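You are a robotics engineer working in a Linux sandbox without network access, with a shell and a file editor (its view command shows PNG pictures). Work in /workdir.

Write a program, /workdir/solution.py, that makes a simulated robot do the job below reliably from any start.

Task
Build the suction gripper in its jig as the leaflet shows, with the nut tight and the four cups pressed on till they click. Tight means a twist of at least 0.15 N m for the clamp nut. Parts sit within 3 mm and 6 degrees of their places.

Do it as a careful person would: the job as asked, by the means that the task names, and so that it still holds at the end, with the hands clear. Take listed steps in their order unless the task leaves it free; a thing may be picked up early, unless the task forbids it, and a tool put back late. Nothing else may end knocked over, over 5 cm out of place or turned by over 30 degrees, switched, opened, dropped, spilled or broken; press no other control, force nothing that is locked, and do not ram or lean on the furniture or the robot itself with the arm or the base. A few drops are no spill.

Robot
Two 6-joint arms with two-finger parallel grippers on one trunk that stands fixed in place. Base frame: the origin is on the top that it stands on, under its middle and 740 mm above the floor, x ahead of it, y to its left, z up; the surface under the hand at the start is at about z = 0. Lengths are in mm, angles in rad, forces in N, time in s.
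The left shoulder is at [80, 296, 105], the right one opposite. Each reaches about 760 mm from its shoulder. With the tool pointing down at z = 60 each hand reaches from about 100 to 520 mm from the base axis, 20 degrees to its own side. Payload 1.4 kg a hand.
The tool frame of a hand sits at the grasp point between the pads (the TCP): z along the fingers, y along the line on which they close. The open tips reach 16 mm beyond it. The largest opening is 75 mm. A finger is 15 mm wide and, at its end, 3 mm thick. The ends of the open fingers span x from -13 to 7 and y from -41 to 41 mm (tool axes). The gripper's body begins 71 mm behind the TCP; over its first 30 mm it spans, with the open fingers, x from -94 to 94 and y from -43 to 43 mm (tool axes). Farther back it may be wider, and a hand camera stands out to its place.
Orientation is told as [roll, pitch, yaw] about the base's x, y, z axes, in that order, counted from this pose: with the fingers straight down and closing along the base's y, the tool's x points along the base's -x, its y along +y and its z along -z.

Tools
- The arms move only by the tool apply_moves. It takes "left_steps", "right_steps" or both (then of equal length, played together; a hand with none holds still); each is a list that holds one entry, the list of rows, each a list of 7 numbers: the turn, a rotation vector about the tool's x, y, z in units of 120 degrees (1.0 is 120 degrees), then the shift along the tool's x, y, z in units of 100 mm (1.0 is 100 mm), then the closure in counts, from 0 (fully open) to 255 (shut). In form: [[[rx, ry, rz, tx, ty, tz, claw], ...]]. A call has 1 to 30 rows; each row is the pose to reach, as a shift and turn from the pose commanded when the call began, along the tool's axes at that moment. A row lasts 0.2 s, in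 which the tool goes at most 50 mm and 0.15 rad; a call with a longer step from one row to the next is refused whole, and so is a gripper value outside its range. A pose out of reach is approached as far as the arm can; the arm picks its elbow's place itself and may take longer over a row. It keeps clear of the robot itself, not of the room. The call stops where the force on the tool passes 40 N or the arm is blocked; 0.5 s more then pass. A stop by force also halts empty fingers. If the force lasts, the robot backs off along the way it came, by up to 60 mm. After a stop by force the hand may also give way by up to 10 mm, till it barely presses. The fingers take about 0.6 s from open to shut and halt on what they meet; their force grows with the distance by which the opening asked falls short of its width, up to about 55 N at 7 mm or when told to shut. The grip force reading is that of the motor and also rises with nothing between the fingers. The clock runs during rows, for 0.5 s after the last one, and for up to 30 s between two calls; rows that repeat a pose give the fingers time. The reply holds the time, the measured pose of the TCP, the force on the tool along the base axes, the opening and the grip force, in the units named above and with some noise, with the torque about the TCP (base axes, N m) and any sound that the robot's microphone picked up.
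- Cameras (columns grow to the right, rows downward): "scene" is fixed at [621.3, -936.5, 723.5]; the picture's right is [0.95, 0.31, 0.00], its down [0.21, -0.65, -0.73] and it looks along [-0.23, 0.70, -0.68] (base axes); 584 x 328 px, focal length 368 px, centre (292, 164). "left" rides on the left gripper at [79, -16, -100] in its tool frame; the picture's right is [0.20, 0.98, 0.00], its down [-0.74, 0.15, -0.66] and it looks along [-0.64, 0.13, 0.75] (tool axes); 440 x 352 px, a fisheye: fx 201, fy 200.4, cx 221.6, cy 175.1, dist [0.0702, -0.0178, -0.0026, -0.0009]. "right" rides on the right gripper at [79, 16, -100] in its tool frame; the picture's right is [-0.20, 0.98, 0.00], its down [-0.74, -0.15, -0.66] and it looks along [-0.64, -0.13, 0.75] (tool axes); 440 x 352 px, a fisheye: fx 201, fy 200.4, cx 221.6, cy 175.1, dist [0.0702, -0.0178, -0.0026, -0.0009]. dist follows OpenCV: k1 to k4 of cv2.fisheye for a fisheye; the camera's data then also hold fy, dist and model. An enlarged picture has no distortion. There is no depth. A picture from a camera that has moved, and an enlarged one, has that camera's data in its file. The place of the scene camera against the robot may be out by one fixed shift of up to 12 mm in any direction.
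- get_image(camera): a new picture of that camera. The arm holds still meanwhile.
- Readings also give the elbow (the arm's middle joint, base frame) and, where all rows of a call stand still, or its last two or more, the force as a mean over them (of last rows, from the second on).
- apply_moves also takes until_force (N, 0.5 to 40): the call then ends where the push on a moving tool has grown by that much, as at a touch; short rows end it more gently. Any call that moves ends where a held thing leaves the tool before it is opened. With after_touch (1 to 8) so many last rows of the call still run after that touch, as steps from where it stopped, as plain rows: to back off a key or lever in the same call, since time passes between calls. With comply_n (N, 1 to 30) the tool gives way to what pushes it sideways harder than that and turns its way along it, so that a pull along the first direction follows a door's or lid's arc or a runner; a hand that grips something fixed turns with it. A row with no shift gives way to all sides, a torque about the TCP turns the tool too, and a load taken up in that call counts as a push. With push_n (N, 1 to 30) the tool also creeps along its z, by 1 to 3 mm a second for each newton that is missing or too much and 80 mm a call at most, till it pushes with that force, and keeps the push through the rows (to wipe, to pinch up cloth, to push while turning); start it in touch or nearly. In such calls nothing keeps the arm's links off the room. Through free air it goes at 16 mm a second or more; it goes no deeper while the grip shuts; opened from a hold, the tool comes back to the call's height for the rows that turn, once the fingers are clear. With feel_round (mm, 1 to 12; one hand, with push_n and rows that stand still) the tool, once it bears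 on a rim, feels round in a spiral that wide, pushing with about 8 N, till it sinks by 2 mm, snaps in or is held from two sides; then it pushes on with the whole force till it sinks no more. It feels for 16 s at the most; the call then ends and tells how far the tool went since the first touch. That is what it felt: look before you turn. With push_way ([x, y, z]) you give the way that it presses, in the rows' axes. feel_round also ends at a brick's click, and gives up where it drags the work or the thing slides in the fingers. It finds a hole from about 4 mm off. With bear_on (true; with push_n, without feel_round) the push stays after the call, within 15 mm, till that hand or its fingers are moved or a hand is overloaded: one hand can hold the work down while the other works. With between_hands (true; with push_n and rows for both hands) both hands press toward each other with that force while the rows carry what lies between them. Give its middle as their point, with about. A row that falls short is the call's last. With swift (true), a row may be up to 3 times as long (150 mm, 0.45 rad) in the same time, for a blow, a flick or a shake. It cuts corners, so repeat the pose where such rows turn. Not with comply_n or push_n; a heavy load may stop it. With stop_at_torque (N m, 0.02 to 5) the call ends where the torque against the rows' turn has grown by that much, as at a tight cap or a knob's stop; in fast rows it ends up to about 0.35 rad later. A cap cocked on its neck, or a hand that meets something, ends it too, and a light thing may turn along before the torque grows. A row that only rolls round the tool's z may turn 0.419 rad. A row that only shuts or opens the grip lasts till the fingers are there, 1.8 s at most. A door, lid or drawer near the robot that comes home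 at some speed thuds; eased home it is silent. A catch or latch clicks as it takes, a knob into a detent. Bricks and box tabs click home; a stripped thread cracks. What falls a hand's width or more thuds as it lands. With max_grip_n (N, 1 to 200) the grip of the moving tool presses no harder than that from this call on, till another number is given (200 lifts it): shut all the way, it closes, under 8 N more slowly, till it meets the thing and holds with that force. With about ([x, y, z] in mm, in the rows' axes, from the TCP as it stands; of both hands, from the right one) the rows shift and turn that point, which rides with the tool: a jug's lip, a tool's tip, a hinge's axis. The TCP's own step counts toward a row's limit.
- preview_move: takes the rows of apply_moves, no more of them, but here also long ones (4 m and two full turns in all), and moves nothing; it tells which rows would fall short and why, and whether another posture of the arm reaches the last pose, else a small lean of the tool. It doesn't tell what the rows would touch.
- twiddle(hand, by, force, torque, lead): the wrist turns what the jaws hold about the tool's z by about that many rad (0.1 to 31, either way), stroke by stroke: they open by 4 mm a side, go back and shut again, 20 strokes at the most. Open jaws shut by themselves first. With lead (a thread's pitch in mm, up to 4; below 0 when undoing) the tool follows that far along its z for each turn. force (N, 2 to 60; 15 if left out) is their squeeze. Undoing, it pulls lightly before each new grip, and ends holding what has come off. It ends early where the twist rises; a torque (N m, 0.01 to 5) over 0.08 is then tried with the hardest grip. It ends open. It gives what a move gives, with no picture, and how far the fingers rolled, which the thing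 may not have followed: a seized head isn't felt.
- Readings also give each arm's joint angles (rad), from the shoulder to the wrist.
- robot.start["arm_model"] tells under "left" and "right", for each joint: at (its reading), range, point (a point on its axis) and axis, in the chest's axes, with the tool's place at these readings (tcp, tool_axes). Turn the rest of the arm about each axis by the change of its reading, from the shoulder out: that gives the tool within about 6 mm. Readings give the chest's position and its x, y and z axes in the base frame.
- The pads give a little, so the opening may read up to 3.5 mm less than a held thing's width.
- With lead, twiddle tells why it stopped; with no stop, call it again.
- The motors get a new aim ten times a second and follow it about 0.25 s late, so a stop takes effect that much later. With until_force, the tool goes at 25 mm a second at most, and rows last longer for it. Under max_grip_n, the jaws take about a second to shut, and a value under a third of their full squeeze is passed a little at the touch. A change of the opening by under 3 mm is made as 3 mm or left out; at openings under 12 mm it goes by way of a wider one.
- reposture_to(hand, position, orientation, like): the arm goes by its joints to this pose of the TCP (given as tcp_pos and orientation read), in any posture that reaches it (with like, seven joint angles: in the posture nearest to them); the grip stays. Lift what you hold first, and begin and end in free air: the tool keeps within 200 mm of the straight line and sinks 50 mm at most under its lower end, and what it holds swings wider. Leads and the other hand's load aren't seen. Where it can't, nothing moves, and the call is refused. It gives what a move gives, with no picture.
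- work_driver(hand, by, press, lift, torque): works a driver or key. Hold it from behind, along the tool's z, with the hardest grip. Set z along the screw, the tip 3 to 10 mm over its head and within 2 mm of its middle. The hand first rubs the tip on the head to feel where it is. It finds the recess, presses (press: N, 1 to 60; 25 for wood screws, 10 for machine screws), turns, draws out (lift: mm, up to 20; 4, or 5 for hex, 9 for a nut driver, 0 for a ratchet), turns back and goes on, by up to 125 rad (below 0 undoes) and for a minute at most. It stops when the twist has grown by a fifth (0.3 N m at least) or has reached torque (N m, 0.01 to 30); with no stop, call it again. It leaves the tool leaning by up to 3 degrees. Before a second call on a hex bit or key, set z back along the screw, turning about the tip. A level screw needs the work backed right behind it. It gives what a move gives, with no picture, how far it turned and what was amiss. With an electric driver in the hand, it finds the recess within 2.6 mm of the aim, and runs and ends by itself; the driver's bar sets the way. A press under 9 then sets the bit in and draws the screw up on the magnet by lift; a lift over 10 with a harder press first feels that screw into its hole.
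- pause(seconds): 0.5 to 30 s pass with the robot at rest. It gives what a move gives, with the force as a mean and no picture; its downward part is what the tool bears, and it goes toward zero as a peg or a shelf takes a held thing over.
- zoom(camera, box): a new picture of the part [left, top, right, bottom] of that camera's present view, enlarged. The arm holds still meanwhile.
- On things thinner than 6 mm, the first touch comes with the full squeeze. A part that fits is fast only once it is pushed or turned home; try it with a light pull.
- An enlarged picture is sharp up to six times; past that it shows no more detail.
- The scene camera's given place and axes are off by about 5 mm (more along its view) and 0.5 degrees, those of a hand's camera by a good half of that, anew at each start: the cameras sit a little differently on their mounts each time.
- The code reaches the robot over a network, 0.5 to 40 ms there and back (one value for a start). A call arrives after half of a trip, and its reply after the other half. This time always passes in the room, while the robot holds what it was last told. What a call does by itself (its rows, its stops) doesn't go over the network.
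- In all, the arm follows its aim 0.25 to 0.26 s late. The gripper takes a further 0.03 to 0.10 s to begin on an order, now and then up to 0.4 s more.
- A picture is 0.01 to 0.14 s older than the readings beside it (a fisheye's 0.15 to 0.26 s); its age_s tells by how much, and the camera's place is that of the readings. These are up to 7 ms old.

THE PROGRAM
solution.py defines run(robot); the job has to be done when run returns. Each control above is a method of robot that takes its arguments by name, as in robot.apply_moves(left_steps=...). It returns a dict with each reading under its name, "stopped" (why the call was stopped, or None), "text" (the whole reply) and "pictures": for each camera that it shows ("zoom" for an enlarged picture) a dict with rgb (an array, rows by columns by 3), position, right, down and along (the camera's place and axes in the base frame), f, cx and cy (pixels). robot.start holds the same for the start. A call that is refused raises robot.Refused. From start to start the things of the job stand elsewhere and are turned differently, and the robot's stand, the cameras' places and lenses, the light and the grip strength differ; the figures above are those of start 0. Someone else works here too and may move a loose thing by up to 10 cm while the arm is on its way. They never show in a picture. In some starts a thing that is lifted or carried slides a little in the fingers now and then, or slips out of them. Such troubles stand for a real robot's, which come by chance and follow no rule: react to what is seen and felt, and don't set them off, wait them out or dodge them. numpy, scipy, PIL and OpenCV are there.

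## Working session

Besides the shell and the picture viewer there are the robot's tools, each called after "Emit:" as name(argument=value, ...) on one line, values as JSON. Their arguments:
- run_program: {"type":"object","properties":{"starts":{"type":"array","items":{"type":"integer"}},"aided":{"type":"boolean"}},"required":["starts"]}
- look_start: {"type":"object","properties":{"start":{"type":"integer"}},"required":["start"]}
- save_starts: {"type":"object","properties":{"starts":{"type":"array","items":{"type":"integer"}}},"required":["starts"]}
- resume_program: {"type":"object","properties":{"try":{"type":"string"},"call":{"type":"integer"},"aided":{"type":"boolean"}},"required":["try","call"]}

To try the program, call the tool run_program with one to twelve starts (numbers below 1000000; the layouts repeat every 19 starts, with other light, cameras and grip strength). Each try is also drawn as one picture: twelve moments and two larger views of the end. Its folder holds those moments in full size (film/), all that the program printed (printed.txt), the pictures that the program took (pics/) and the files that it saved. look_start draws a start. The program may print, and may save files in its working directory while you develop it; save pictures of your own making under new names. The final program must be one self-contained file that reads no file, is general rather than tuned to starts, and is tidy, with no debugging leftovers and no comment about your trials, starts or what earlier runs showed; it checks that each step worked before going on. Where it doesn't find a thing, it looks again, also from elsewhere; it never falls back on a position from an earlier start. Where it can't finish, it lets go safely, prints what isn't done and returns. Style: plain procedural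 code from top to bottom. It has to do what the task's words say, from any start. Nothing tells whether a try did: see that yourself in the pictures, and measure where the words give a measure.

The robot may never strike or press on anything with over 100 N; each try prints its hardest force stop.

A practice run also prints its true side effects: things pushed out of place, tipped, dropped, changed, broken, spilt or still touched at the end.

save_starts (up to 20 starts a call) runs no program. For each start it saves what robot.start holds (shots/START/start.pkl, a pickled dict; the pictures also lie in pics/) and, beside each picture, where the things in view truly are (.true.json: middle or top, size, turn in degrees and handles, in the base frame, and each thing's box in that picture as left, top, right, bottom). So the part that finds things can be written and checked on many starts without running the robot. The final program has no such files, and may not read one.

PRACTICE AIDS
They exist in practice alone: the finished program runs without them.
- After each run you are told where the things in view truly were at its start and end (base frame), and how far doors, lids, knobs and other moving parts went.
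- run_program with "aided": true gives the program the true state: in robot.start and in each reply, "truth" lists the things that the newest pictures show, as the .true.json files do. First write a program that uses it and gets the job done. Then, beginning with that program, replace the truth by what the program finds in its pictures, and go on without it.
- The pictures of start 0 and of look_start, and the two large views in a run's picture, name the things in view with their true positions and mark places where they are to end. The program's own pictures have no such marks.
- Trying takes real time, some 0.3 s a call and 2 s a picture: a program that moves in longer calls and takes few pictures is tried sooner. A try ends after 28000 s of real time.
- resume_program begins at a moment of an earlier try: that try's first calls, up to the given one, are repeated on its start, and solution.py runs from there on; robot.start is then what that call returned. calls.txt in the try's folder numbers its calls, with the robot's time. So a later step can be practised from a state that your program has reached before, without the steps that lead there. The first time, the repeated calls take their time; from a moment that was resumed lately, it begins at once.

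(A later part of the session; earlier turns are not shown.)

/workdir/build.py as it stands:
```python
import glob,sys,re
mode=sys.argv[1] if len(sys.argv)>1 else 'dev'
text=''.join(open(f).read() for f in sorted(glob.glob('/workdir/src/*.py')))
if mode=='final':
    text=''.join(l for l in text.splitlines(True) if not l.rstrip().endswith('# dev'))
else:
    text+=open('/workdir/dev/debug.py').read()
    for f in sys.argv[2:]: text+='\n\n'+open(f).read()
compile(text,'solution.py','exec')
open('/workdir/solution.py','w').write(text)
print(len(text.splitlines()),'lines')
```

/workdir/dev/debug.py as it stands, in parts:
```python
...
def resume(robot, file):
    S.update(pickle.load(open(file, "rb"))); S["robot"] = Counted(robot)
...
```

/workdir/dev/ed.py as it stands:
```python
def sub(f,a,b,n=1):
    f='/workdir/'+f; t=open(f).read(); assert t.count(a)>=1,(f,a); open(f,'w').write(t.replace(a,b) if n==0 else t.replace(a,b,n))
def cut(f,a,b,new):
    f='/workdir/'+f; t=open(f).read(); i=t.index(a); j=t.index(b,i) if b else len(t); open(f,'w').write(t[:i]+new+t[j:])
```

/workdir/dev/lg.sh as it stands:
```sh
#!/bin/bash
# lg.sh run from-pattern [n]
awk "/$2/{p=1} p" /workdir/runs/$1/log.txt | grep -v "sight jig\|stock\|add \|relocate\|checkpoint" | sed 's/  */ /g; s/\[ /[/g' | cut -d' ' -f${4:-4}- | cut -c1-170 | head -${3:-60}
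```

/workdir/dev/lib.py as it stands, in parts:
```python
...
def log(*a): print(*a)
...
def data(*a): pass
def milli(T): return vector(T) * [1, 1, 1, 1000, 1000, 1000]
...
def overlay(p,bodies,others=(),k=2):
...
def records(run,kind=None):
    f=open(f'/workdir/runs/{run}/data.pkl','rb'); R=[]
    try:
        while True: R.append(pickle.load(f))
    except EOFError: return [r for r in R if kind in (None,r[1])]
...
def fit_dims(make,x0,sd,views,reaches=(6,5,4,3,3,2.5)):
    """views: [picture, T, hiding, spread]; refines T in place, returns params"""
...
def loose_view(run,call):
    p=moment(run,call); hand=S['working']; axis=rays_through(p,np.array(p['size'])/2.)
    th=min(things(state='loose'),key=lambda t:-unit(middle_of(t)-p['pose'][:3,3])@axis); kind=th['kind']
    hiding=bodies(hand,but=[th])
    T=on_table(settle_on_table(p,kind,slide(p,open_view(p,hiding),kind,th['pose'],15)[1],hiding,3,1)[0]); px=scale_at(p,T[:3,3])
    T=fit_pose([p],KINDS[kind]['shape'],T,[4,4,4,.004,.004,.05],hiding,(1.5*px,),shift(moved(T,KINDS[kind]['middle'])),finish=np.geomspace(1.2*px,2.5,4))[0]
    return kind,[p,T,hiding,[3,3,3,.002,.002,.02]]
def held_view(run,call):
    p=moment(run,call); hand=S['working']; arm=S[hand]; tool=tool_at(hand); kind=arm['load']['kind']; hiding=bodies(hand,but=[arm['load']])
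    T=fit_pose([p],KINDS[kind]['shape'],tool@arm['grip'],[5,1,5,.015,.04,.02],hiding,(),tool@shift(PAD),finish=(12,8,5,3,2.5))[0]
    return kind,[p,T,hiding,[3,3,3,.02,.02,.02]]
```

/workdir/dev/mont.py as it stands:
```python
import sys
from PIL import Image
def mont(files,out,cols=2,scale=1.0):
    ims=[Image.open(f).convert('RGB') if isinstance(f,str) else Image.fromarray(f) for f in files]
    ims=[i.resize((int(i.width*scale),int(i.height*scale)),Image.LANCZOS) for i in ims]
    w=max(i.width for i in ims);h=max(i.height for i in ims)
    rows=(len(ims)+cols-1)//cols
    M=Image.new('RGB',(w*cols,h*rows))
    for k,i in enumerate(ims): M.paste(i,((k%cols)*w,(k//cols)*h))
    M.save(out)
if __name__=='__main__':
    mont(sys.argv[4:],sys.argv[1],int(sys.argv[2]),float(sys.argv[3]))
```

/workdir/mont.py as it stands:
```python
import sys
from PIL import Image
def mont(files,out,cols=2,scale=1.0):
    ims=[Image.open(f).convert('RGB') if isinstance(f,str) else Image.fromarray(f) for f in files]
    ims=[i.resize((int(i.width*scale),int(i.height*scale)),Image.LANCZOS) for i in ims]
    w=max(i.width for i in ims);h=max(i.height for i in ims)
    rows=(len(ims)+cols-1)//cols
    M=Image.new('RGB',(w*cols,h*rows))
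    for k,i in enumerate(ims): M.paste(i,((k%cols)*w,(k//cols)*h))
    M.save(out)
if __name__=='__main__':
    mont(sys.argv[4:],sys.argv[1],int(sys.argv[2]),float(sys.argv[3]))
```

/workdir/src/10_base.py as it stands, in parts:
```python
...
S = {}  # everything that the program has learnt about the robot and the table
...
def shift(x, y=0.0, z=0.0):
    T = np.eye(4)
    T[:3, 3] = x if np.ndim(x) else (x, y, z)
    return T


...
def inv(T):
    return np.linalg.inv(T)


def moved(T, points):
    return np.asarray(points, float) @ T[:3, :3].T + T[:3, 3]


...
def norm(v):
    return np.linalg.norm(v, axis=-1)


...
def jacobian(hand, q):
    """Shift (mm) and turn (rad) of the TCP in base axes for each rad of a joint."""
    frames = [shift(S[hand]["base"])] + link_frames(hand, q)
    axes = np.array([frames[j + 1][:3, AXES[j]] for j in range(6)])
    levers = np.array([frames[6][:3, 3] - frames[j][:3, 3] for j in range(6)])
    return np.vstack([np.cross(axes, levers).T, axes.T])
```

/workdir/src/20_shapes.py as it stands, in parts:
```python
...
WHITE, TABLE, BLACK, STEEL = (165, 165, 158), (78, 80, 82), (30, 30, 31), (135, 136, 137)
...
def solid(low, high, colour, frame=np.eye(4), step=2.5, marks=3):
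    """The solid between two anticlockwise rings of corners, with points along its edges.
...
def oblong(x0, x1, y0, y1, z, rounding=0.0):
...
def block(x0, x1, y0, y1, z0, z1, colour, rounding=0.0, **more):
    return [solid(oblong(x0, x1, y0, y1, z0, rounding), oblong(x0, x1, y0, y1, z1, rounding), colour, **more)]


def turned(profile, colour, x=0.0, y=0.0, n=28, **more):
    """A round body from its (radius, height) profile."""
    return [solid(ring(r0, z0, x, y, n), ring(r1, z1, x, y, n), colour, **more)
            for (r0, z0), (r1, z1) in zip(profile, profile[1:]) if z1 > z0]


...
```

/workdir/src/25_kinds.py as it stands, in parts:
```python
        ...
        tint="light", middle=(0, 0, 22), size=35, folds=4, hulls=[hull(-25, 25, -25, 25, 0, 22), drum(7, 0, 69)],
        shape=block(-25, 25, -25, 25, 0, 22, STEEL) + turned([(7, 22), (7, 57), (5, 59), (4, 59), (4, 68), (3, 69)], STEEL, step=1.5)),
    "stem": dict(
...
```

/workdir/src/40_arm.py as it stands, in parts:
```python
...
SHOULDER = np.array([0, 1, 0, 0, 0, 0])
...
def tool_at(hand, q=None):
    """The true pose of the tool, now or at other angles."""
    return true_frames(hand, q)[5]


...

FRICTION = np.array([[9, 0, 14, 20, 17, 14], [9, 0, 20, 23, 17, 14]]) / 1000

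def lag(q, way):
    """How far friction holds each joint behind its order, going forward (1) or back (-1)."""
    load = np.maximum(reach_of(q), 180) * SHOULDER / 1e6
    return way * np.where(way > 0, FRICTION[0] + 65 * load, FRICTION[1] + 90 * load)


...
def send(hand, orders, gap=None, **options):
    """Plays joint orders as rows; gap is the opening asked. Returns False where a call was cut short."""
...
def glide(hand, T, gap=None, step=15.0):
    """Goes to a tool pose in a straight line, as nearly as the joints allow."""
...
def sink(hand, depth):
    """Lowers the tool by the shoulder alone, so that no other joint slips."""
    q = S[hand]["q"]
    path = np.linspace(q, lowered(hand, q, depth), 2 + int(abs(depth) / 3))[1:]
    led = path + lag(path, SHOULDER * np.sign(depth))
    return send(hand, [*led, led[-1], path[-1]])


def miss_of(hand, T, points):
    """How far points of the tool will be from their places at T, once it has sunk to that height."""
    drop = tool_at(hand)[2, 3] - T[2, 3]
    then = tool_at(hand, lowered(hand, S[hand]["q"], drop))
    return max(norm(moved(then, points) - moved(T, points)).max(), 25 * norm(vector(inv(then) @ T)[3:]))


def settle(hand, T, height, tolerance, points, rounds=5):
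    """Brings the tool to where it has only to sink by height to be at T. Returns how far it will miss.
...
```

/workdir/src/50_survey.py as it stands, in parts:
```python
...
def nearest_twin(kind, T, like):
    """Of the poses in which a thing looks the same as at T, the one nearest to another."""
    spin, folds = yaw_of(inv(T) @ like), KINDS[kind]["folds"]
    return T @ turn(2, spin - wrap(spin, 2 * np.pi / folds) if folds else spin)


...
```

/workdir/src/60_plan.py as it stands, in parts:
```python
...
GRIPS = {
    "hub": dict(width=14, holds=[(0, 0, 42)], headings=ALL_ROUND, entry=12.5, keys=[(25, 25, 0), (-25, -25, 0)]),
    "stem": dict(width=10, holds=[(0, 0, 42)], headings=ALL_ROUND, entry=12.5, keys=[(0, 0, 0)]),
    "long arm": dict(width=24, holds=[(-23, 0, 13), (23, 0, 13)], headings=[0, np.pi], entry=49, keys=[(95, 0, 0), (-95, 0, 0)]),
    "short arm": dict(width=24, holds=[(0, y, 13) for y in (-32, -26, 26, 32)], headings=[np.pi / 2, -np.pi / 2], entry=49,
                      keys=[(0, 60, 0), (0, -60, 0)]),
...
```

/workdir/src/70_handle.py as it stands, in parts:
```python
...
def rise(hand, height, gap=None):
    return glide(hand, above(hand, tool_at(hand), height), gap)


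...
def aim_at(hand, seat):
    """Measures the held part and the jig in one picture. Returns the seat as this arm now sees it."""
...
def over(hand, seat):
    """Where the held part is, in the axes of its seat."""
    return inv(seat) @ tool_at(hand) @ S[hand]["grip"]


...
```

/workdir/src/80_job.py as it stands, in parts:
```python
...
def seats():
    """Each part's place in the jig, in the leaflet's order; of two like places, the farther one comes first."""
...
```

View /tmp/m.png

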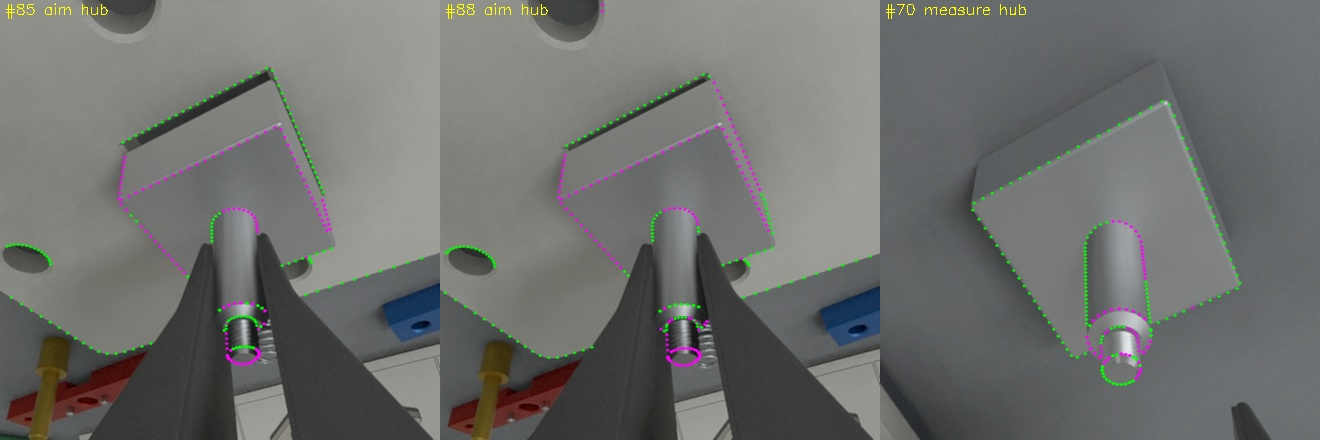

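```bash
cd /workdir; sed -n 84,87p runs/023_start0/calls.txt | cut -c1-250; cat > dev/t_b.py <<'EOF'
def run(robot):
    resume(robot, "/workdir/runs/023_start0/state_0086.pkl")
    hand = "right"; arm = S[hand]
    rise(hand, 15)
    rng = np.random.default_rng(0); q0 = arm["q"].copy()
    for k in range(50):
        o = q0 + rng.uniform(-1, 1, 6) * [8, 25, 14, 18, 15, 13] / 1000
        send(hand, [o] * 6)
        data("k", o, arm["q"], arm["force"], arm["torque"], jacobian(hand, arm["q"]))
EOF
python3 build.py dev dev/t_b.py
cat > /tmp/a.py <<'EOF'
exec(open('/workdir/dev/lib.py').read())
V=[loose_view('023_start0',70)[1],loose_view('023_start7',80)[1]]
for r in ('023_start3','023_start15'):
    for l in open(f'/workdir/runs/{r}/log.txt'):
        if 'measure hub' in l: V.append(loose_view(r,int(l.split('#')[1].split()[0]))[1])
V+=[held_view('023_start0',85)[1],held_view('023_start7',93)[1]]
def make(w,c,h,r,z1,r2,z2,z3,r3,ct):
    return [solid(oblong(-w+c,w-c,-w+c,w-c,0),oblong(-w,w,-w,w,c),STEEL),solid(oblong(-w,w,-w,w,c),oblong(-w,w,-w,w,h-ct),STEEL),solid(oblong(-w,w,-w,w,h-ct),oblong(-w+ct,w-ct,-w+ct,w-ct,h),STEEL)]+turned([(r,h),(r,z1),(r2,z2),(4,z2),(4,z3),(r3,69)],STEEL,step=1.5)
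x=fit_dims(make,[24.9,.8,22.01,6.9,56.5,4.6,59,68,3,.8],[.01,.3,.5,.3,1,.5,1,.5,.5,.4],V)
mont([overlay(v[0],[(make(*x),v[1])],v[2],1) for v in V],3,'/tmp/m.png') if 0 else cv2.imwrite('/tmp/m.png',np.vstack([np.hstack([cv2.resize(overlay(v[0],[(make(*x),v[1])],v[2],1),(440,440)) for v in V[i:i+3]]) for i in (0,3)])[...,::-1])
EOF
python3 /tmp/a.py
```

```text
84 193.7 s apply_moves
85 193.7 s zoom
86 195.9 s apply_moves
87 197.8 s apply_moves
1688 lines
dims [24.9, 0.79, 21.91, 7.04, 57.46, 4.6, 58.31, 67.62, 3.01, 0.46] +- [0.01, 0.3, 0.11, 0.01, 0.05, 0.5, 0.09, 0.05, 0.03, 0.1] share [0.87 0.94 0.92 0.94 0.76 0.85]
```

Emit:
resume_program(try="023_start0", call=86)

```text
start 0: the program ran to its end; ended at 283 s after 51 calls; force stops 0; side effects: sg hub is still touched; picture: runs/024_start0/film.png
truly, at the start (base frame, mm): square hub middle [162.0, -117.0, 35.0], turned -34.0 degrees; long arm middle [363.0, -3.0, 8.0], turned -36.0 degrees; short arm middle [590.0, -234.0, 11.0], turned 49.0 degrees; vacuum ejector middle [471.0, -349.0, 11.0], turned 50.0 degrees; cup stem middle [56.0, 81.0, 36.0], turned -105.0 degrees; coil spring middle [485.0, -137.0, 12.0], turned 60.0 degrees; cup stem middle [537.0, -258.0, 36.0], turned 105.0 degrees; coil spring middle [167.0, -193.0, 12.0], turned -180.0 degrees; cup stem middle [377.0, 142.0, 36.0], turned -15.0 degrees; coil spring middle [94.0, -60.0, 12.0], turned -48.0 degrees; cup stem middle [166.0, 111.0, 36.0], turned -2.0 degrees; coil spring middle [224.0, 133.0, 12.0], turned 84.0 degrees; clamp nut middle [606.0, -361.0, 9.0], turned 109.0 degrees; suction cup middle [680.0, -397.0, 16.0], turned -111.0 degrees; suction cup middle [493.0, -555.0, 16.0], turned 179.0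 degrees; suction cup middle [705.0, -495.0, 16.0], turned -164.0 degrees
truly, at the end (base frame, mm): square hub middle [355.0, -203.0, 65.0], turned -45.0 degrees; long arm middle [363.0, -3.0, 8.0], turned -36.0 degrees; short arm middle [590.0, -234.0, 11.0], turned 49.0 degrees; vacuum ejector middle [471.0, -349.0, 11.0], turned 50.0 degrees; cup stem middle [56.0, 81.0, 36.0], turned -105.0 degrees; coil spring middle [485.0, -137.0, 12.0], turned 60.0 degrees; cup stem middle [537.0, -258.0, 36.0], turned 105.0 degrees; coil spring middle [167.0, -193.0, 12.0], turned -180.0 degrees; cup stem middle [377.0, 142.0, 36.0], turned -15.0 degrees; coil spring middle [94.0, -60.0, 12.0], turned -48.0 degrees; cup stem middle [166.0, 111.0, 36.0], turned -2.0 degrees; coil spring middle [224.0, 133.0, 12.0], turned 84.0 degrees; clamp nut middle [606.0, -361.0, 9.0], turned 109.0 degrees; suction cup middle [680.0, -397.0, 16.0], turned -111.0 degrees; suction cup middle [493.0, -555.0, 16.0], turned 179.0 degrees; suction cup middle [705.0, -495.0, 16.0], turned -164.0 degrees
```

View /tmp/m.png

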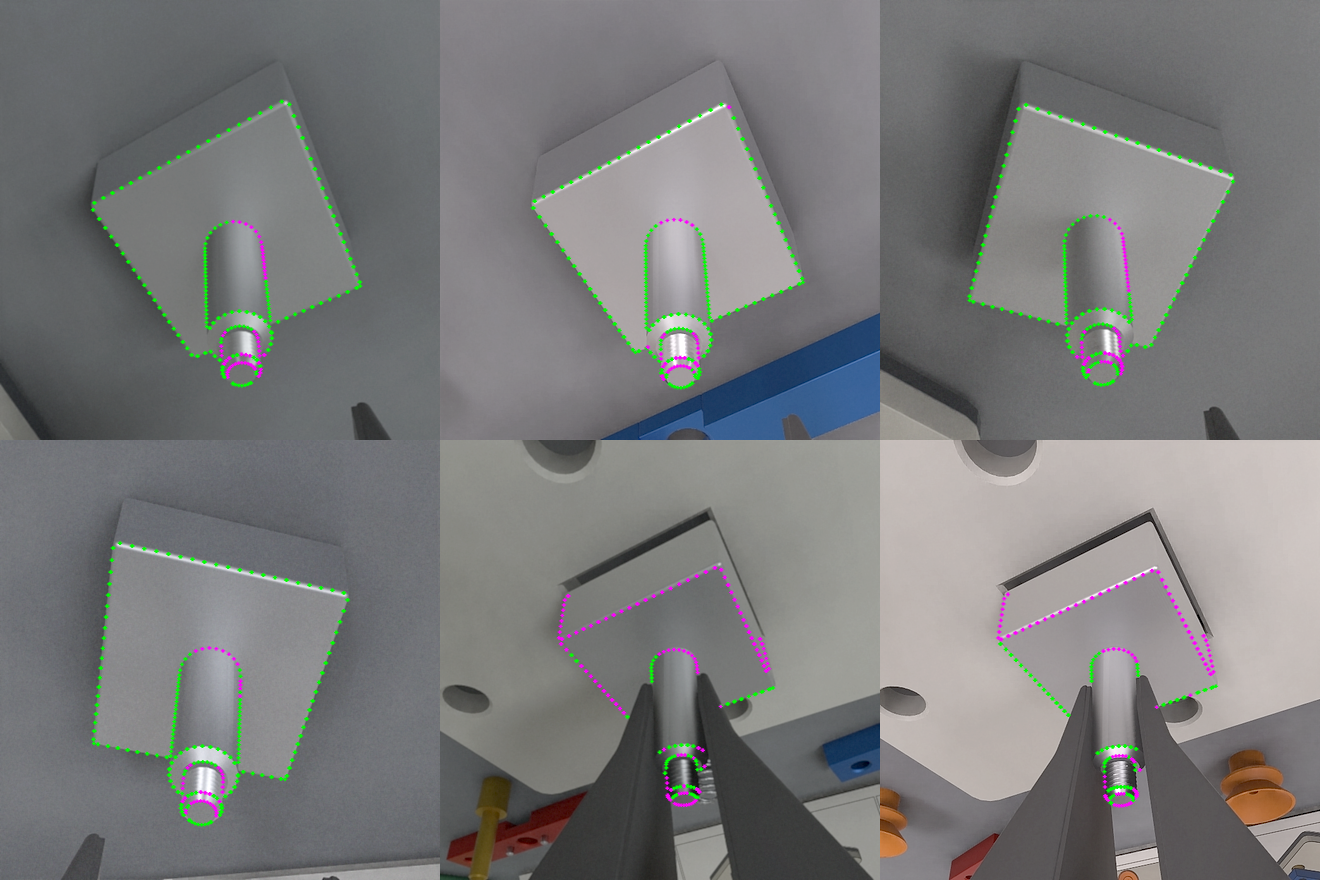

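```bash
cd /workdir; cat > /tmp/a.py <<'EOF'
exec(open('/workdir/dev/lib.py').read())
R=records('024_start0','k')
d=np.array([r[2]-r[3] for r in R]); tau=np.array([r[6].T@np.r_[r[4]/1000,r[5]] for r in R])
print(np.std([r[3] for r in R],0)*1000)
for j in range(6):
    A=np.c_[d[:,j],np.ones(len(d))]; x=np.linalg.lstsq(A,tau[:,j],rcond=None)[0]; print(j,x.round(3),(tau[:,j]-A@x).std().round(3),d[:,j].std().round(4))
EOF
python3 /tmp/a.py
```

```text
[2.05 4.18 2.54 3.66 1.16 1.03]
0 [-40.34  -0.07] 0.16 0.003
1 [-9.8   0.41] 0.462 0.0134
2 [-90.07  -0.12] 0.67 0.0088
3 [-2.85  0.03] 0.717 0.0101
4 [-3.11  0.03] 0.109 0.0066
5 [-4.79 -0.  ] 0.053 0.0075
```

```bash
cd /workdir; cat >> /tmp/a.py <<'EOF'
W=np.array([np.r_[r[4],r[5]] for r in R]); A=np.c_[d,np.ones(len(d))]
x=np.linalg.lstsq(A,W,rcond=None)[0]; print((W-A@x).std(0), W.std(0)); print(x.T.round(1))
J=R[0][6].copy(); J[:3]/=1000; print((J.T@x.T[:,:6]).round(1))
print(np.round(np.c_[d*1000,W][:12],2))
EOF
python3 /tmp/a.py | tail -27
```

```text
4 [-3.11  0.03] 0.109 0.0066
5 [-4.79 -0.  ] 0.053 0.0075
[1.37 0.63 0.69 0.03 0.02 0.03] [2.88 1.07 1.59 0.04 0.06 0.04]
[[   1.8 -144.5  195.2   14.4   19.     9.3    0.3]
 [-160.7  -49.7   60.7    9.9   26.6  -12.2   -0.2]
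 [   4.8   46.5  141.7  -10.     3.1    0.4   -0.4]
 [   0.1    0.4   -0.4    1.4    4.6   -1.1   -0. ]
 [  -0.5    0.1    0.5   -4.5    2.3   -1.1    0. ]
 [   1.2    0.6    0.4    0.2   -0.6    4.4    0. ]]
[[-47.   -0.7   0.2   1.8   5.6  -0.1]
 [ -0.8  -9.9 -45.9  -2.2  -0.8  -0.9]
 [ 11.5  31.9 -92.2  -7.   -7.4  -2.2]
 [ 10.9  37.4 -48.8  -8.9  -5.6  -1.9]
 [ 25.5   0.2   0.4  -0.9  -8.2   3. ]
 [ -7.3   1.   -2.4  -0.4   2.   -5.3]]
[[  1.47 -10.47 -13.6  -15.57   8.61   9.82   0.8   -1.    -2.5   -0.02   0.1    0.07]
 [ -0.15  11.43   0.98  14.96   7.43 -11.88  -1.3   -0.1   -0.8    0.08  -0.05  -0.03]
 [  3.27 -21.78   4.31  -9.98   9.24   1.51   3.9    0.7   -0.3    0.08   0.08   0.01]
 [ -2.    -4.19 -13.14 -13.02   3.21   2.91  -1.7   -0.5   -2.4   -0.02   0.03  -0.01]
 [  1.23  -6.53  13.85  11.38   3.98   3.41   2.4    1.6    0.6    0.    -0.06  -0.02]
 [ -0.34  -6.1  -10.34   3.41  -0.25  -5.09  -2.6   -1.1   -3.    -0.01  -0.03  -0.05]
 [ -1.58  16.89   4.08 -10.31   2.49  -3.49   1.3    0.1    2.3   -0.03   0.12  -0.02]
 [ -1.03 -10.05 -11.07   8.45  -7.76   3.07  -0.9   -2.    -2.    -0.01  -0.06  -0.01]
 [ -4.98  13.66   0.38 -14.93   9.4  -11.21  -1.2    0.1    0.4    0.01   0.08  -0.06]
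 [ -2.84 -19.43  -9.35   6.06  -8.21 -11.35   1.3    0.8   -2.4   -0.07  -0.04  -0.03]
 [ -0.5  -17.25 -18.31  -1.89  -5.16   4.07  -2.    -0.6   -3.7   -0.04  -0.02  -0.01]
 [ -3.35  12.31  -7.94 -21.09   2.62   9.35  -4.1   -0.9   -1.4   -0.06   0.1    0.06]]
```

```bash
cd /workdir; cat > /tmp/e.py <<'EOF'
exec(open('/workdir/dev/ed.py').read())
sub('src/25_kinds.py','''shape=block(-25, 25, -25, 25, 0, 22, STEEL) + turned([(7, 22), (7, 57), (5, 59), (4, 59), (4, 68), (3, 69)], STEEL, step=1.5)),''',
'''shape=block(-24.9, 24.9, -24.9, 24.9, 0.4, 21.7, STEEL)
        + turned([(7, 21.7), (7, 57.5), (4.6, 58.4), (4, 58.4), (4, 67.7), (3, 69)], STEEL, step=1.5)),''')
sub('src/40_arm.py','def miss_of(hand','''def bearing(hand, point, force, twist=0.0):
    """How far the orders have to lead the joints for a point of the tool to press with a force and twist (N mm)."""
    J = jacobian(hand, S[hand]["q"])
    torque = np.cross(tool_at(hand)[:3, :3] @ point, force) + [0, 0, twist]
    return np.r_[force, torque] @ J / STIFFNESS


def wiggle(hand, point, push, side, twist=0.0):
    """Presses a point of the tool down while a side force goes round, which shakes a part down a chamfer."""
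    q, angles = S[hand]["q"], np.arange(16) * np.pi / 4
    down = q + lag(q, SHOULDER) + bearing(hand, point, [0, 0, -push])
    rows = [down + bearing(hand, point, [side * np.cos(a), side * np.sin(a), 0], twist * np.sin(1.5 * a)) for a in angles]
    return send(hand, [down, *rows, down, down])


def miss_of(hand''')
sub('src/40_arm.py','FRICTION = np','STIFFNESS = np.array([80, 80, 80, 10, 10, 10]) * 1000  # N mm for each rad\nFRICTION = np')
EOF
python3 /tmp/e.py; cat > dev/t_b.py <<'EOF'
def run(robot):
    hub = robot.start["t"] < 200
    resume(robot, "/workdir/runs/023_start0/state_0086.pkl" if hub else "/workdir/runs/023_start7/state_0157.pkl")
    hand = "right"; arm = S[hand]; kind = arm["load"]["kind"]; entry = GRIPS[kind]["entry"]
    seat = min([s for k, s in seats() if k == kind], key=lambda s: norm(over(hand, s)[:3, 3]))
    seat = nearest_twin(kind, seat, tool_at(hand) @ arm["grip"])
    rng = np.random.default_rng(0)
    for k in range(14):
        glide(hand, shift(0, 0, entry + 12) @ seat @ inv(arm["grip"]), step=6)
        seen = aim_at(hand, seat)
        a = k * 2.4; off = [1.0, 1.6][k % 2] * np.array([np.cos(a), np.sin(a), 0])
        meeting, keys = shift(off + [0, 0, entry - 1]) @ seen @ inv(arm["grip"]), moved(arm["grip"], GRIPS[kind]["keys"])
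        settle(hand, meeting, 5, 0.5, keys)
        sink(hand, over(hand, seen)[2, 3] - entry + 6)
        log("T sunk", k, (inv(seen)[:3, :3] @ off)[:2], milli(over(hand, seen)), arm["force"])
        for push, side in ((3, 1.3), (3, 2.0), (4, 2.8), (4, 3.6)):
            if over(hand, seen)[2, 3] < entry - 3.5: break
            wiggle(hand, arm["grip"][:3, 3], push, side, 200 * hub)
            log("T    wig", side, milli(over(hand, seen)), arm["force"])
EOF
python3 build.py dev dev/t_b.py
```

```text
1715 lines
```

Emit:
resume_program(try="023_start0", call=86)

```text
start 0: the program ran to its end; ended at 458 s after 104 calls; force stops 0; side effects: sg hub is still touched; picture: runs/025_start0/film.png
truly, at the start (base frame, mm): square hub middle [162.0, -117.0, 35.0], turned -34.0 degrees; long arm middle [363.0, -3.0, 8.0], turned -36.0 degrees; short arm middle [590.0, -234.0, 11.0], turned 49.0 degrees; vacuum ejector middle [471.0, -349.0, 11.0], turned 50.0 degrees; cup stem middle [56.0, 81.0, 36.0], turned -105.0 degrees; coil spring middle [485.0, -137.0, 12.0], turned 60.0 degrees; cup stem middle [537.0, -258.0, 36.0], turned 105.0 degrees; coil spring middle [167.0, -193.0, 12.0], turned -180.0 degrees; cup stem middle [377.0, 142.0, 36.0], turned -15.0 degrees; coil spring middle [94.0, -60.0, 12.0], turned -48.0 degrees; cup stem middle [166.0, 111.0, 36.0], turned -2.0 degrees; coil spring middle [224.0, 133.0, 12.0], turned 84.0 degrees; clamp nut middle [606.0, -361.0, 9.0], turned 109.0 degrees; suction cup middle [680.0, -397.0, 16.0], turned -111.0 degrees; suction cup middle [493.0, -555.0, 16.0], turned 179.0 degrees; suction cup middle [705.0, -495.0, 16.0], turned -164.0 degrees
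truly, at the end (base frame, mm): square hub middle [364.0, -202.0, 51.0], turned -45.0 degrees; long arm middle [363.0, -3.0, 8.0], turned -36.0 degrees; short arm middle [590.0, -234.0, 11.0], turned 49.0 degrees; vacuum ejector middle [471.0, -349.0, 11.0], turned 50.0 degrees; cup stem middle [56.0, 81.0, 36.0], turned -105.0 degrees; coil spring middle [485.0, -137.0, 12.0], turned 60.0 degrees; cup stem middle [537.0, -258.0, 36.0], turned 105.0 degrees; coil spring middle [167.0, -193.0, 12.0], turned -180.0 degrees; cup stem middle [377.0, 142.0, 36.0], turned -15.0 degrees; coil spring middle [94.0, -60.0, 12.0], turned -48.0 degrees; clamp nut middle [606.0, -361.0, 9.0], turned 109.0 degrees; suction cup middle [680.0, -397.0, 16.0], turned -111.0 degrees; suction cup middle [493.0, -555.0, 16.0], turned 179.0 degrees; suction cup middle [705.0, -495.0, 16.0], turned -164.0 degrees; suction cup middle [419.0, -462.0, 16.0], turned -23.0 degrees; assembly jig middle [364.0, -202.0, 12.0], turned -45.0 degrees
```

Emit:
resume_program(try="023_start7", call=157)

```text
start 7: the program ran to its end; ended at 510 s after 84 calls; force stops 0; side effects: sg stem3 is still touched; picture: runs/026_start7/film.png
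truly, at the start (base frame, mm): square hub middle [265.0, 3.0, 35.0], turned -138.0 degrees; long arm middle [347.0, 30.0, 8.0], turned -44.0 degrees; short arm middle [583.0, -200.0, 11.0], turned -114.0 degrees; vacuum ejector middle [470.0, -363.0, 11.0], turned -35.0 degrees; cup stem middle [183.0, -180.0, 36.0], turned -143.0 degrees; coil spring middle [199.0, 152.0, 12.0], turned -23.0 degrees; cup stem middle [351.0, 83.0, 36.0], turned -66.0 degrees; cup stem middle [213.0, 73.0, 36.0], turned 90.0 degrees; coil spring middle [72.0, 132.0, 12.0], turned 66.0 degrees; cup stem middle [83.0, 20.0, 36.0], turned 157.0 degrees; clamp nut middle [501.0, -444.0, 9.0], turned 53.0 degrees; suction cup middle [415.0, -405.0, 16.0], turned 143.0 degrees; suction cup middle [610.0, -370.0, 16.0], turned 116.0 degrees; suction cup middle [461.0, -89.0, 16.0], turned -165.0 degrees; suction cup middle [553.0, -286.0, 16.0], turned -46.0 degrees; assembly jig middle [364.0, -202.0, 12.0], turned -45.0 degrees
truly, at the end (base frame, mm): square hub middle [364.0, -202.0, 45.0], turned -135.0 degrees; long arm middle [347.0, 30.0, 8.0], turned -44.0 degrees; short arm middle [583.0, -200.0, 11.0], turned -114.0 degrees; vacuum ejector middle [470.0, -363.0, 11.0], turned -35.0 degrees; cup stem middle [431.0, -269.0, 46.0], turned -159.0 degrees; coil spring middle [199.0, 152.0, 12.0], turned -23.0 degrees; cup stem middle [351.0, 83.0, 36.0], turned -66.0 degrees; cup stem middle [213.0, 73.0, 36.0], turned 90.0 degrees; coil spring middle [72.0, 132.0, 12.0], turned 66.0 degrees; cup stem middle [407.0, -159.0, 51.0], turned -174.0 degrees; clamp nut middle [501.0, -444.0, 9.0], turned 53.0 degrees; suction cup middle [415.0, -405.0, 16.0], turned 143.0 degrees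; suction cup middle [610.0, -370.0, 16.0], turned 116.0 degrees; suction cup middle [461.0, -89.0, 16.0], turned -165.0 degrees; suction cup middle [553.0, -286.0, 16.0], turned -46.0 degrees; assembly jig middle [364.0, -202.0, 12.0], turned -45.0 degrees
```

```bash
cd /workdir; for r in 025_start0 026_start7; do dev/lg.sh $r "" 400 5 | grep "^T\|in hand" | cut -c1-90; done
```

```text
in hand 0.71 [0.66 0.31 -1.11 -3.83 -2.1 -5.76] 445
T sunk 0 [0.7 -0.71] [1.98 -0.69 4.41 5.26 10.57 3.11] [5. 1.3 -0.3]
in hand 0.76 [-0.38 -0.18 0.45 8.15 -0.16 7.52] 438
T sunk 1 [-0.06 1.6 ] [-0.05 1.82 10.85 0.67 3.88 1.24] [-3.1 -1.5 1. ]
T wig 1.3 [-0.14 1.7 10.6 0.87 5.65 1.15] [-2.1 -2.1 4.8]
T wig 2.0 [-0.12 1.78 10.47 1.04 6.43 2.26] [-0.9 -0.3 3.7]
T wig 2.8 [-0.09 1.55 10.41 -0.72 6.14 1.91] [-1. -0.7 6.4]
T wig 3.6 [0.41 0.83 10.34 -0.44 3.88 0.14] [-1.3 -0.1 5. ]
in hand 0.7 [-0. -0.01 0.05 4.69 9.88 8.07] 442
T sunk 2 [-0.64 -0.76] [-0.81 -0.33 10.8 0.06 2.64 -1.66] [-1.9 -0.9 2.1]
T wig 1.3 [-0.64 0.11 10.7 -1.05 4.28 -2.06] [-4.5 -0.7 4.3]
T wig 2.0 [-0.64 0.11 10.6 -1.02 4.33 -2.06] [-1.8 -1. 5.1]
T wig 2.8 [0.08 -0.55 10.23 -1.6 2.27 -4.12] [-3.8 -1.6 5.2]
T wig 3.6 [-1.4 -0.68 9.83 -5.09 10.4 1.62] [-4.4 -1. 4. ]
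in hand 0.62 [0.53 0.22 -0.79 0.44 38.4 5.41] 441
T sunk 3 [1.59 0.2 ] [1.53 1.06 11.22 4.77 7.49 2.03] [-1.6 -1.2 2.9]
T wig 1.3 [1.41 0.92 11.12 3.58 9.06 1.6 ] [-3.4 -0.8 4.8]
T wig 2.0 [1.45 1.09 11.09 5.43 9.3 0.02] [-3.2 -1.5 3.9]
T wig 2.8 [1.37 1.39 10.95 7.63 9.72 -1.49] [-2.3 -1.4 5.7]
T wig 3.6 [5.81 1.24 11.38 9.06 -5.88 -2.72] [-0.9 -0.5 6.6]
in hand 0.71 [0.03 0.02 -0.05 -3.91 8.81 10.43] 431
T sunk 4 [-0.82 0.57] [-0.42 1.02 11.59 -0.15 2.11 2.41] [-2.2 -1.2 2.1]
T wig 1.3 [-0.65 0.44 11.26 0.6 4.05 -0.45] [-2.8 -1.5 3.2]
T wig 2.0 [-0.21 0.72 10.66 0.74 4.14 -0.34] [-3.1 -1.4 4.9]
T wig 2.8 [0.37 0.07 10.31 0.43 2.53 -1.48] [-3.5 -0.7 4.4]
T wig 3.6 [3.79 -0.29 3.39 3.61 4.92 8.37] [0.6 -0.5 0.9]
in hand 0.67 [0.17 0.06 -0.26 5.11 47.45 6.77] 431
T sunk 5 [0.34 -1.56] [0.75 -2.06 10.5 1.96 0.58 -3.4 ] [-3.1 -0.7 0.8]
T wig 1.3 [0.83 -1.11 4.51 11.59 12.55 -2.5 ] [-1. 0.2 0.5]
in hand 0.73 [-0.08 0.06 0. 0.72 3.89 6.03] 426
T sunk 6 [0.5 0.87] [0.44 0.15 11.53 1.28 2.8 -0.71] [-2.7 -1.5 2.5]
T wig 1.3 [0.28 0.09 11.21 1.83 4.73 -2.66] [-0.9 -1.3 4. ]
T wig 2.0 [0.32 0.07 11.08 2.93 5.36 -4.41] [-3. -2. 4.5]
T wig 2.8 [0.42 0.76 10.98 4.14 5.21 -7.04] [-1.9 -0.6 4.9]
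T wig 3.6 [10.25 -2.43 10.56 -0.47 -25.88 -12.78] [-2.2 -0.2 3.8]
in hand 0.75 [0.05 0.02 -0.04 -3.91 15.61 5.35] 426
T sunk 7 [-1.53 -0.48] [-0.8 -0.54 11.68 0.04 0.33 -0.11] [-1.7 0.8 2.8]
T wig 1.3 [-1.09 -0.49 11.49 0.71 3.56 -3.41] [-2.1 -1.5 4.8]
T wig 2.0 [-0.81 -0.64 11.1 0.82 3.8 -5.43] [-1.1 -0.2 5.5]
T wig 2.8 [-0.44 -0.98 10.4 2.16 3.5 -11.06] [-3.7 -1.1 5.5]
T wig 3.6 [0.02 -0.34 10.28 3. 3.34 -10.76] [-2.7 -0.8 4.6]
in hand 0.71 [0.27 -0.01 -0.34 7.62 43.1 6.4 ] 420
T sunk 8 [0.9 -0.43] [0.79 -0.32 5.05 9.56 15.35 1.35] [1.7 0.6 0.1]
in hand 0.69 [-0.07 -0.05 0.12 -1.77 1.34 0.33] 416
T sunk 9 [-0.61 1.48] [0.08 1.08 11.5 1.48 5.2 3.36] [-2.8 -1. 1.7]
T wig 1.3 [-0.23 1.02 11.28 1.86 7.08 1.45] [-0.6 -0.9 4.4]
T wig 2.0 [0.22 1.46 11.19 2.08 7.2 1.46] [-3.4 -1.2 4.5]
T wig 2.8 [0.16 1.7 11.04 4.31 8.61 -0.88] [-3. -2. 5.2]
T wig 3.6 [1.15 4.37 10.82 15.44 4.51 -0.01] [-4. -1.8 4.5]
in hand 0.71 [0.13 0.04 -0.21 -1.63 16.29 1.65] 416
T sunk 10 [-0.34 -0.94] [0.66 -0.89 4.88 8.98 9.19 -0.81] [1.2 0.6 -0.2]
in hand 0.72 [-0.05 -0.03 0.02 -1.78 0.76 -0.07] 412
T sunk 11 [1.42 0.73] [2.47 -0.12 4.82 8.6 13.19 0.37] [1.8 0. -1.4]
in hand 0.71 [-0.01 0.01 0.03 0.94 0.74 0.18] 412
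T sunk 12 [-0.97 0.26] [0.95 -0.21 5.32 6.81 10.96 0.85] [1.7 -0.6 -0.6]
in hand 0.7 [0.01 0. 0.02 1.03 -0.72 0.34] 412
T sunk 13 [0.86 -1.35] [1.1 -0.73 5.03 11.56 16.54 1.74] [1.1 -0.4 -1.5]
in hand 0.92 [-0.06 -0.02 0.08 -0.58 0.6 -0.83] 681
T sunk 0 [0.87 -0.49] [-0.51 -0.58 5.46 -0.35 19. 1.49] [-1.3 -0.4 0. ]
in hand 0.95 [-0.02 0. 0.02 -0.9 0.07 -0.88] 681
T sunk 1 [-0.49 1.52] [-0.48 0.24 11.32 1.3 -1.94 -1.14] [-4.2 -0.9 0.9]
T wig 1.3 [0.08 -0.48 2.43 -2.69 12.6 0.72] [0.8 1.2 0.9]
in hand 0.93 [0.02 0. -0.02 0.07 -0.15 -0.67] 681
T sunk 2 [-0.41 -0.91] [-0.55 -0.59 7.37 -1.24 10.4 0.63] [-3.4 -1.1 -1.7]
in hand 0.95 [-0.02 -0. 0.03 0.15 0.16 -0.64] 681
T sunk 3 [1.47 0.62] [-0.29 -0.66 5.28 -1.34 20.52 -0.45] [-2. -0.9 -0.9]
in hand 0.95 [-0.03 -0. 0.05 -0.12 0.26 -0.87] 681
T sunk 4 [-0.94 0.33] [-0.2 -0.81 6.65 4.49 4.58 -4.81] [-2. -0.7 -0.1]
in hand 0.93 [0.06 0.01 -0.09 0.07 -1.35 -0.76] 681
T sunk 5 [0.75 -1.41] [-0.47 -0.69 7.54 5.11 16.08 -1.68] [1.6 0.1 0.4]
in hand 0.94 [0. 0.01 -0.01 -0.36 -0.26 -0.46] 681
T sunk 6 [0.25 0.97] [-0.47 -0.14 11.27 -1.34 4.09 -1.59] [-4.6 -2.2 -0.8]
T wig 1.3 [-0.14 -0.54 3.62 -3.77 16.2 -1.61] [-4.3 -1.7 0.4]
in hand 0.95 [0.03 -0. -0.03 0.26 -0.09 -0.82] 681
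T sunk 7 [-1.34 -0.87] [-1.44 -1.27 11.24 -0.33 0.29 -1.09] [-3.3 -1.1 0.1]
T wig 1.3 [-1.32 -0.79 3.49 3.29 12.24 -1.13] [-4.8 -1.9 1.5]
in hand 0.92 [-0.02 -0. 0.02 -0.16 -0.15 -0.97] 681
T sunk 8 [0.99 -0.17] [0.41 -0.23 10.33 1.59 3.64 -1.01] [-1.4 -0.1 0.1]
T wig 1.3 [0.48 -0.88 3.04 -2.54 17.51 -0.03] [-0.9 -1.2 2.2]
in hand 0.91 [0. -0. 0. 0.39 0.11 -0.94] 681
T sunk 9 [-0.99 1.26] [-0.69 0.78 7.58 -3.05 4.9 3.17] [-2.9 -2.3 -1.6]
in hand 0.91 [-0. 0. -0. -0.05 -0.21 -0.55] 681
T sunk 10 [-0.08 -1. ] [0.68 -1.06 9.96 -3.54 -2.3 -0.62] [-1.7 -0.4 -0.2]
T wig 1.3 [1.22 -0.75 3.59 -1.47 7.66 -0.61] [-2. -0.1 0.2]
in hand 0.91 [-0.01 -0. 0.01 -0.26 0.16 -0.85] 681
T sunk 11 [1.17 1.09] [0.93 0.22 10.48 -3.03 6.98 -1.83] [1.3 0.7 1.8]
T wig 1.3 [0.94 -0.94 2.84 -8.98 21.19 -2.68] [-0.7 0.3 1.8]
in hand 0.92 [0.01 0.01 -0.01 0.23 -0.25 -0.34] 681
T sunk 12 [-1. -0.01] [0.8 0.18 9.78 6.53 -4.4 -1.23] [-2.3 -0.5 -0.5]
T wig 1.3 [0.97 -0.4 2.02 9.4 9.11 -4.28] [-4.8 -2. 0.6]
in hand 0.9 [-0.02 -0. 0.02 -0.2 0.26 -0.73] 681
T sunk 13 [1.19 -1.07] [-0.72 -1.45 6.11 -2.01 15.93 0.1 ] [-3.1 -0.6 -1.2]
```

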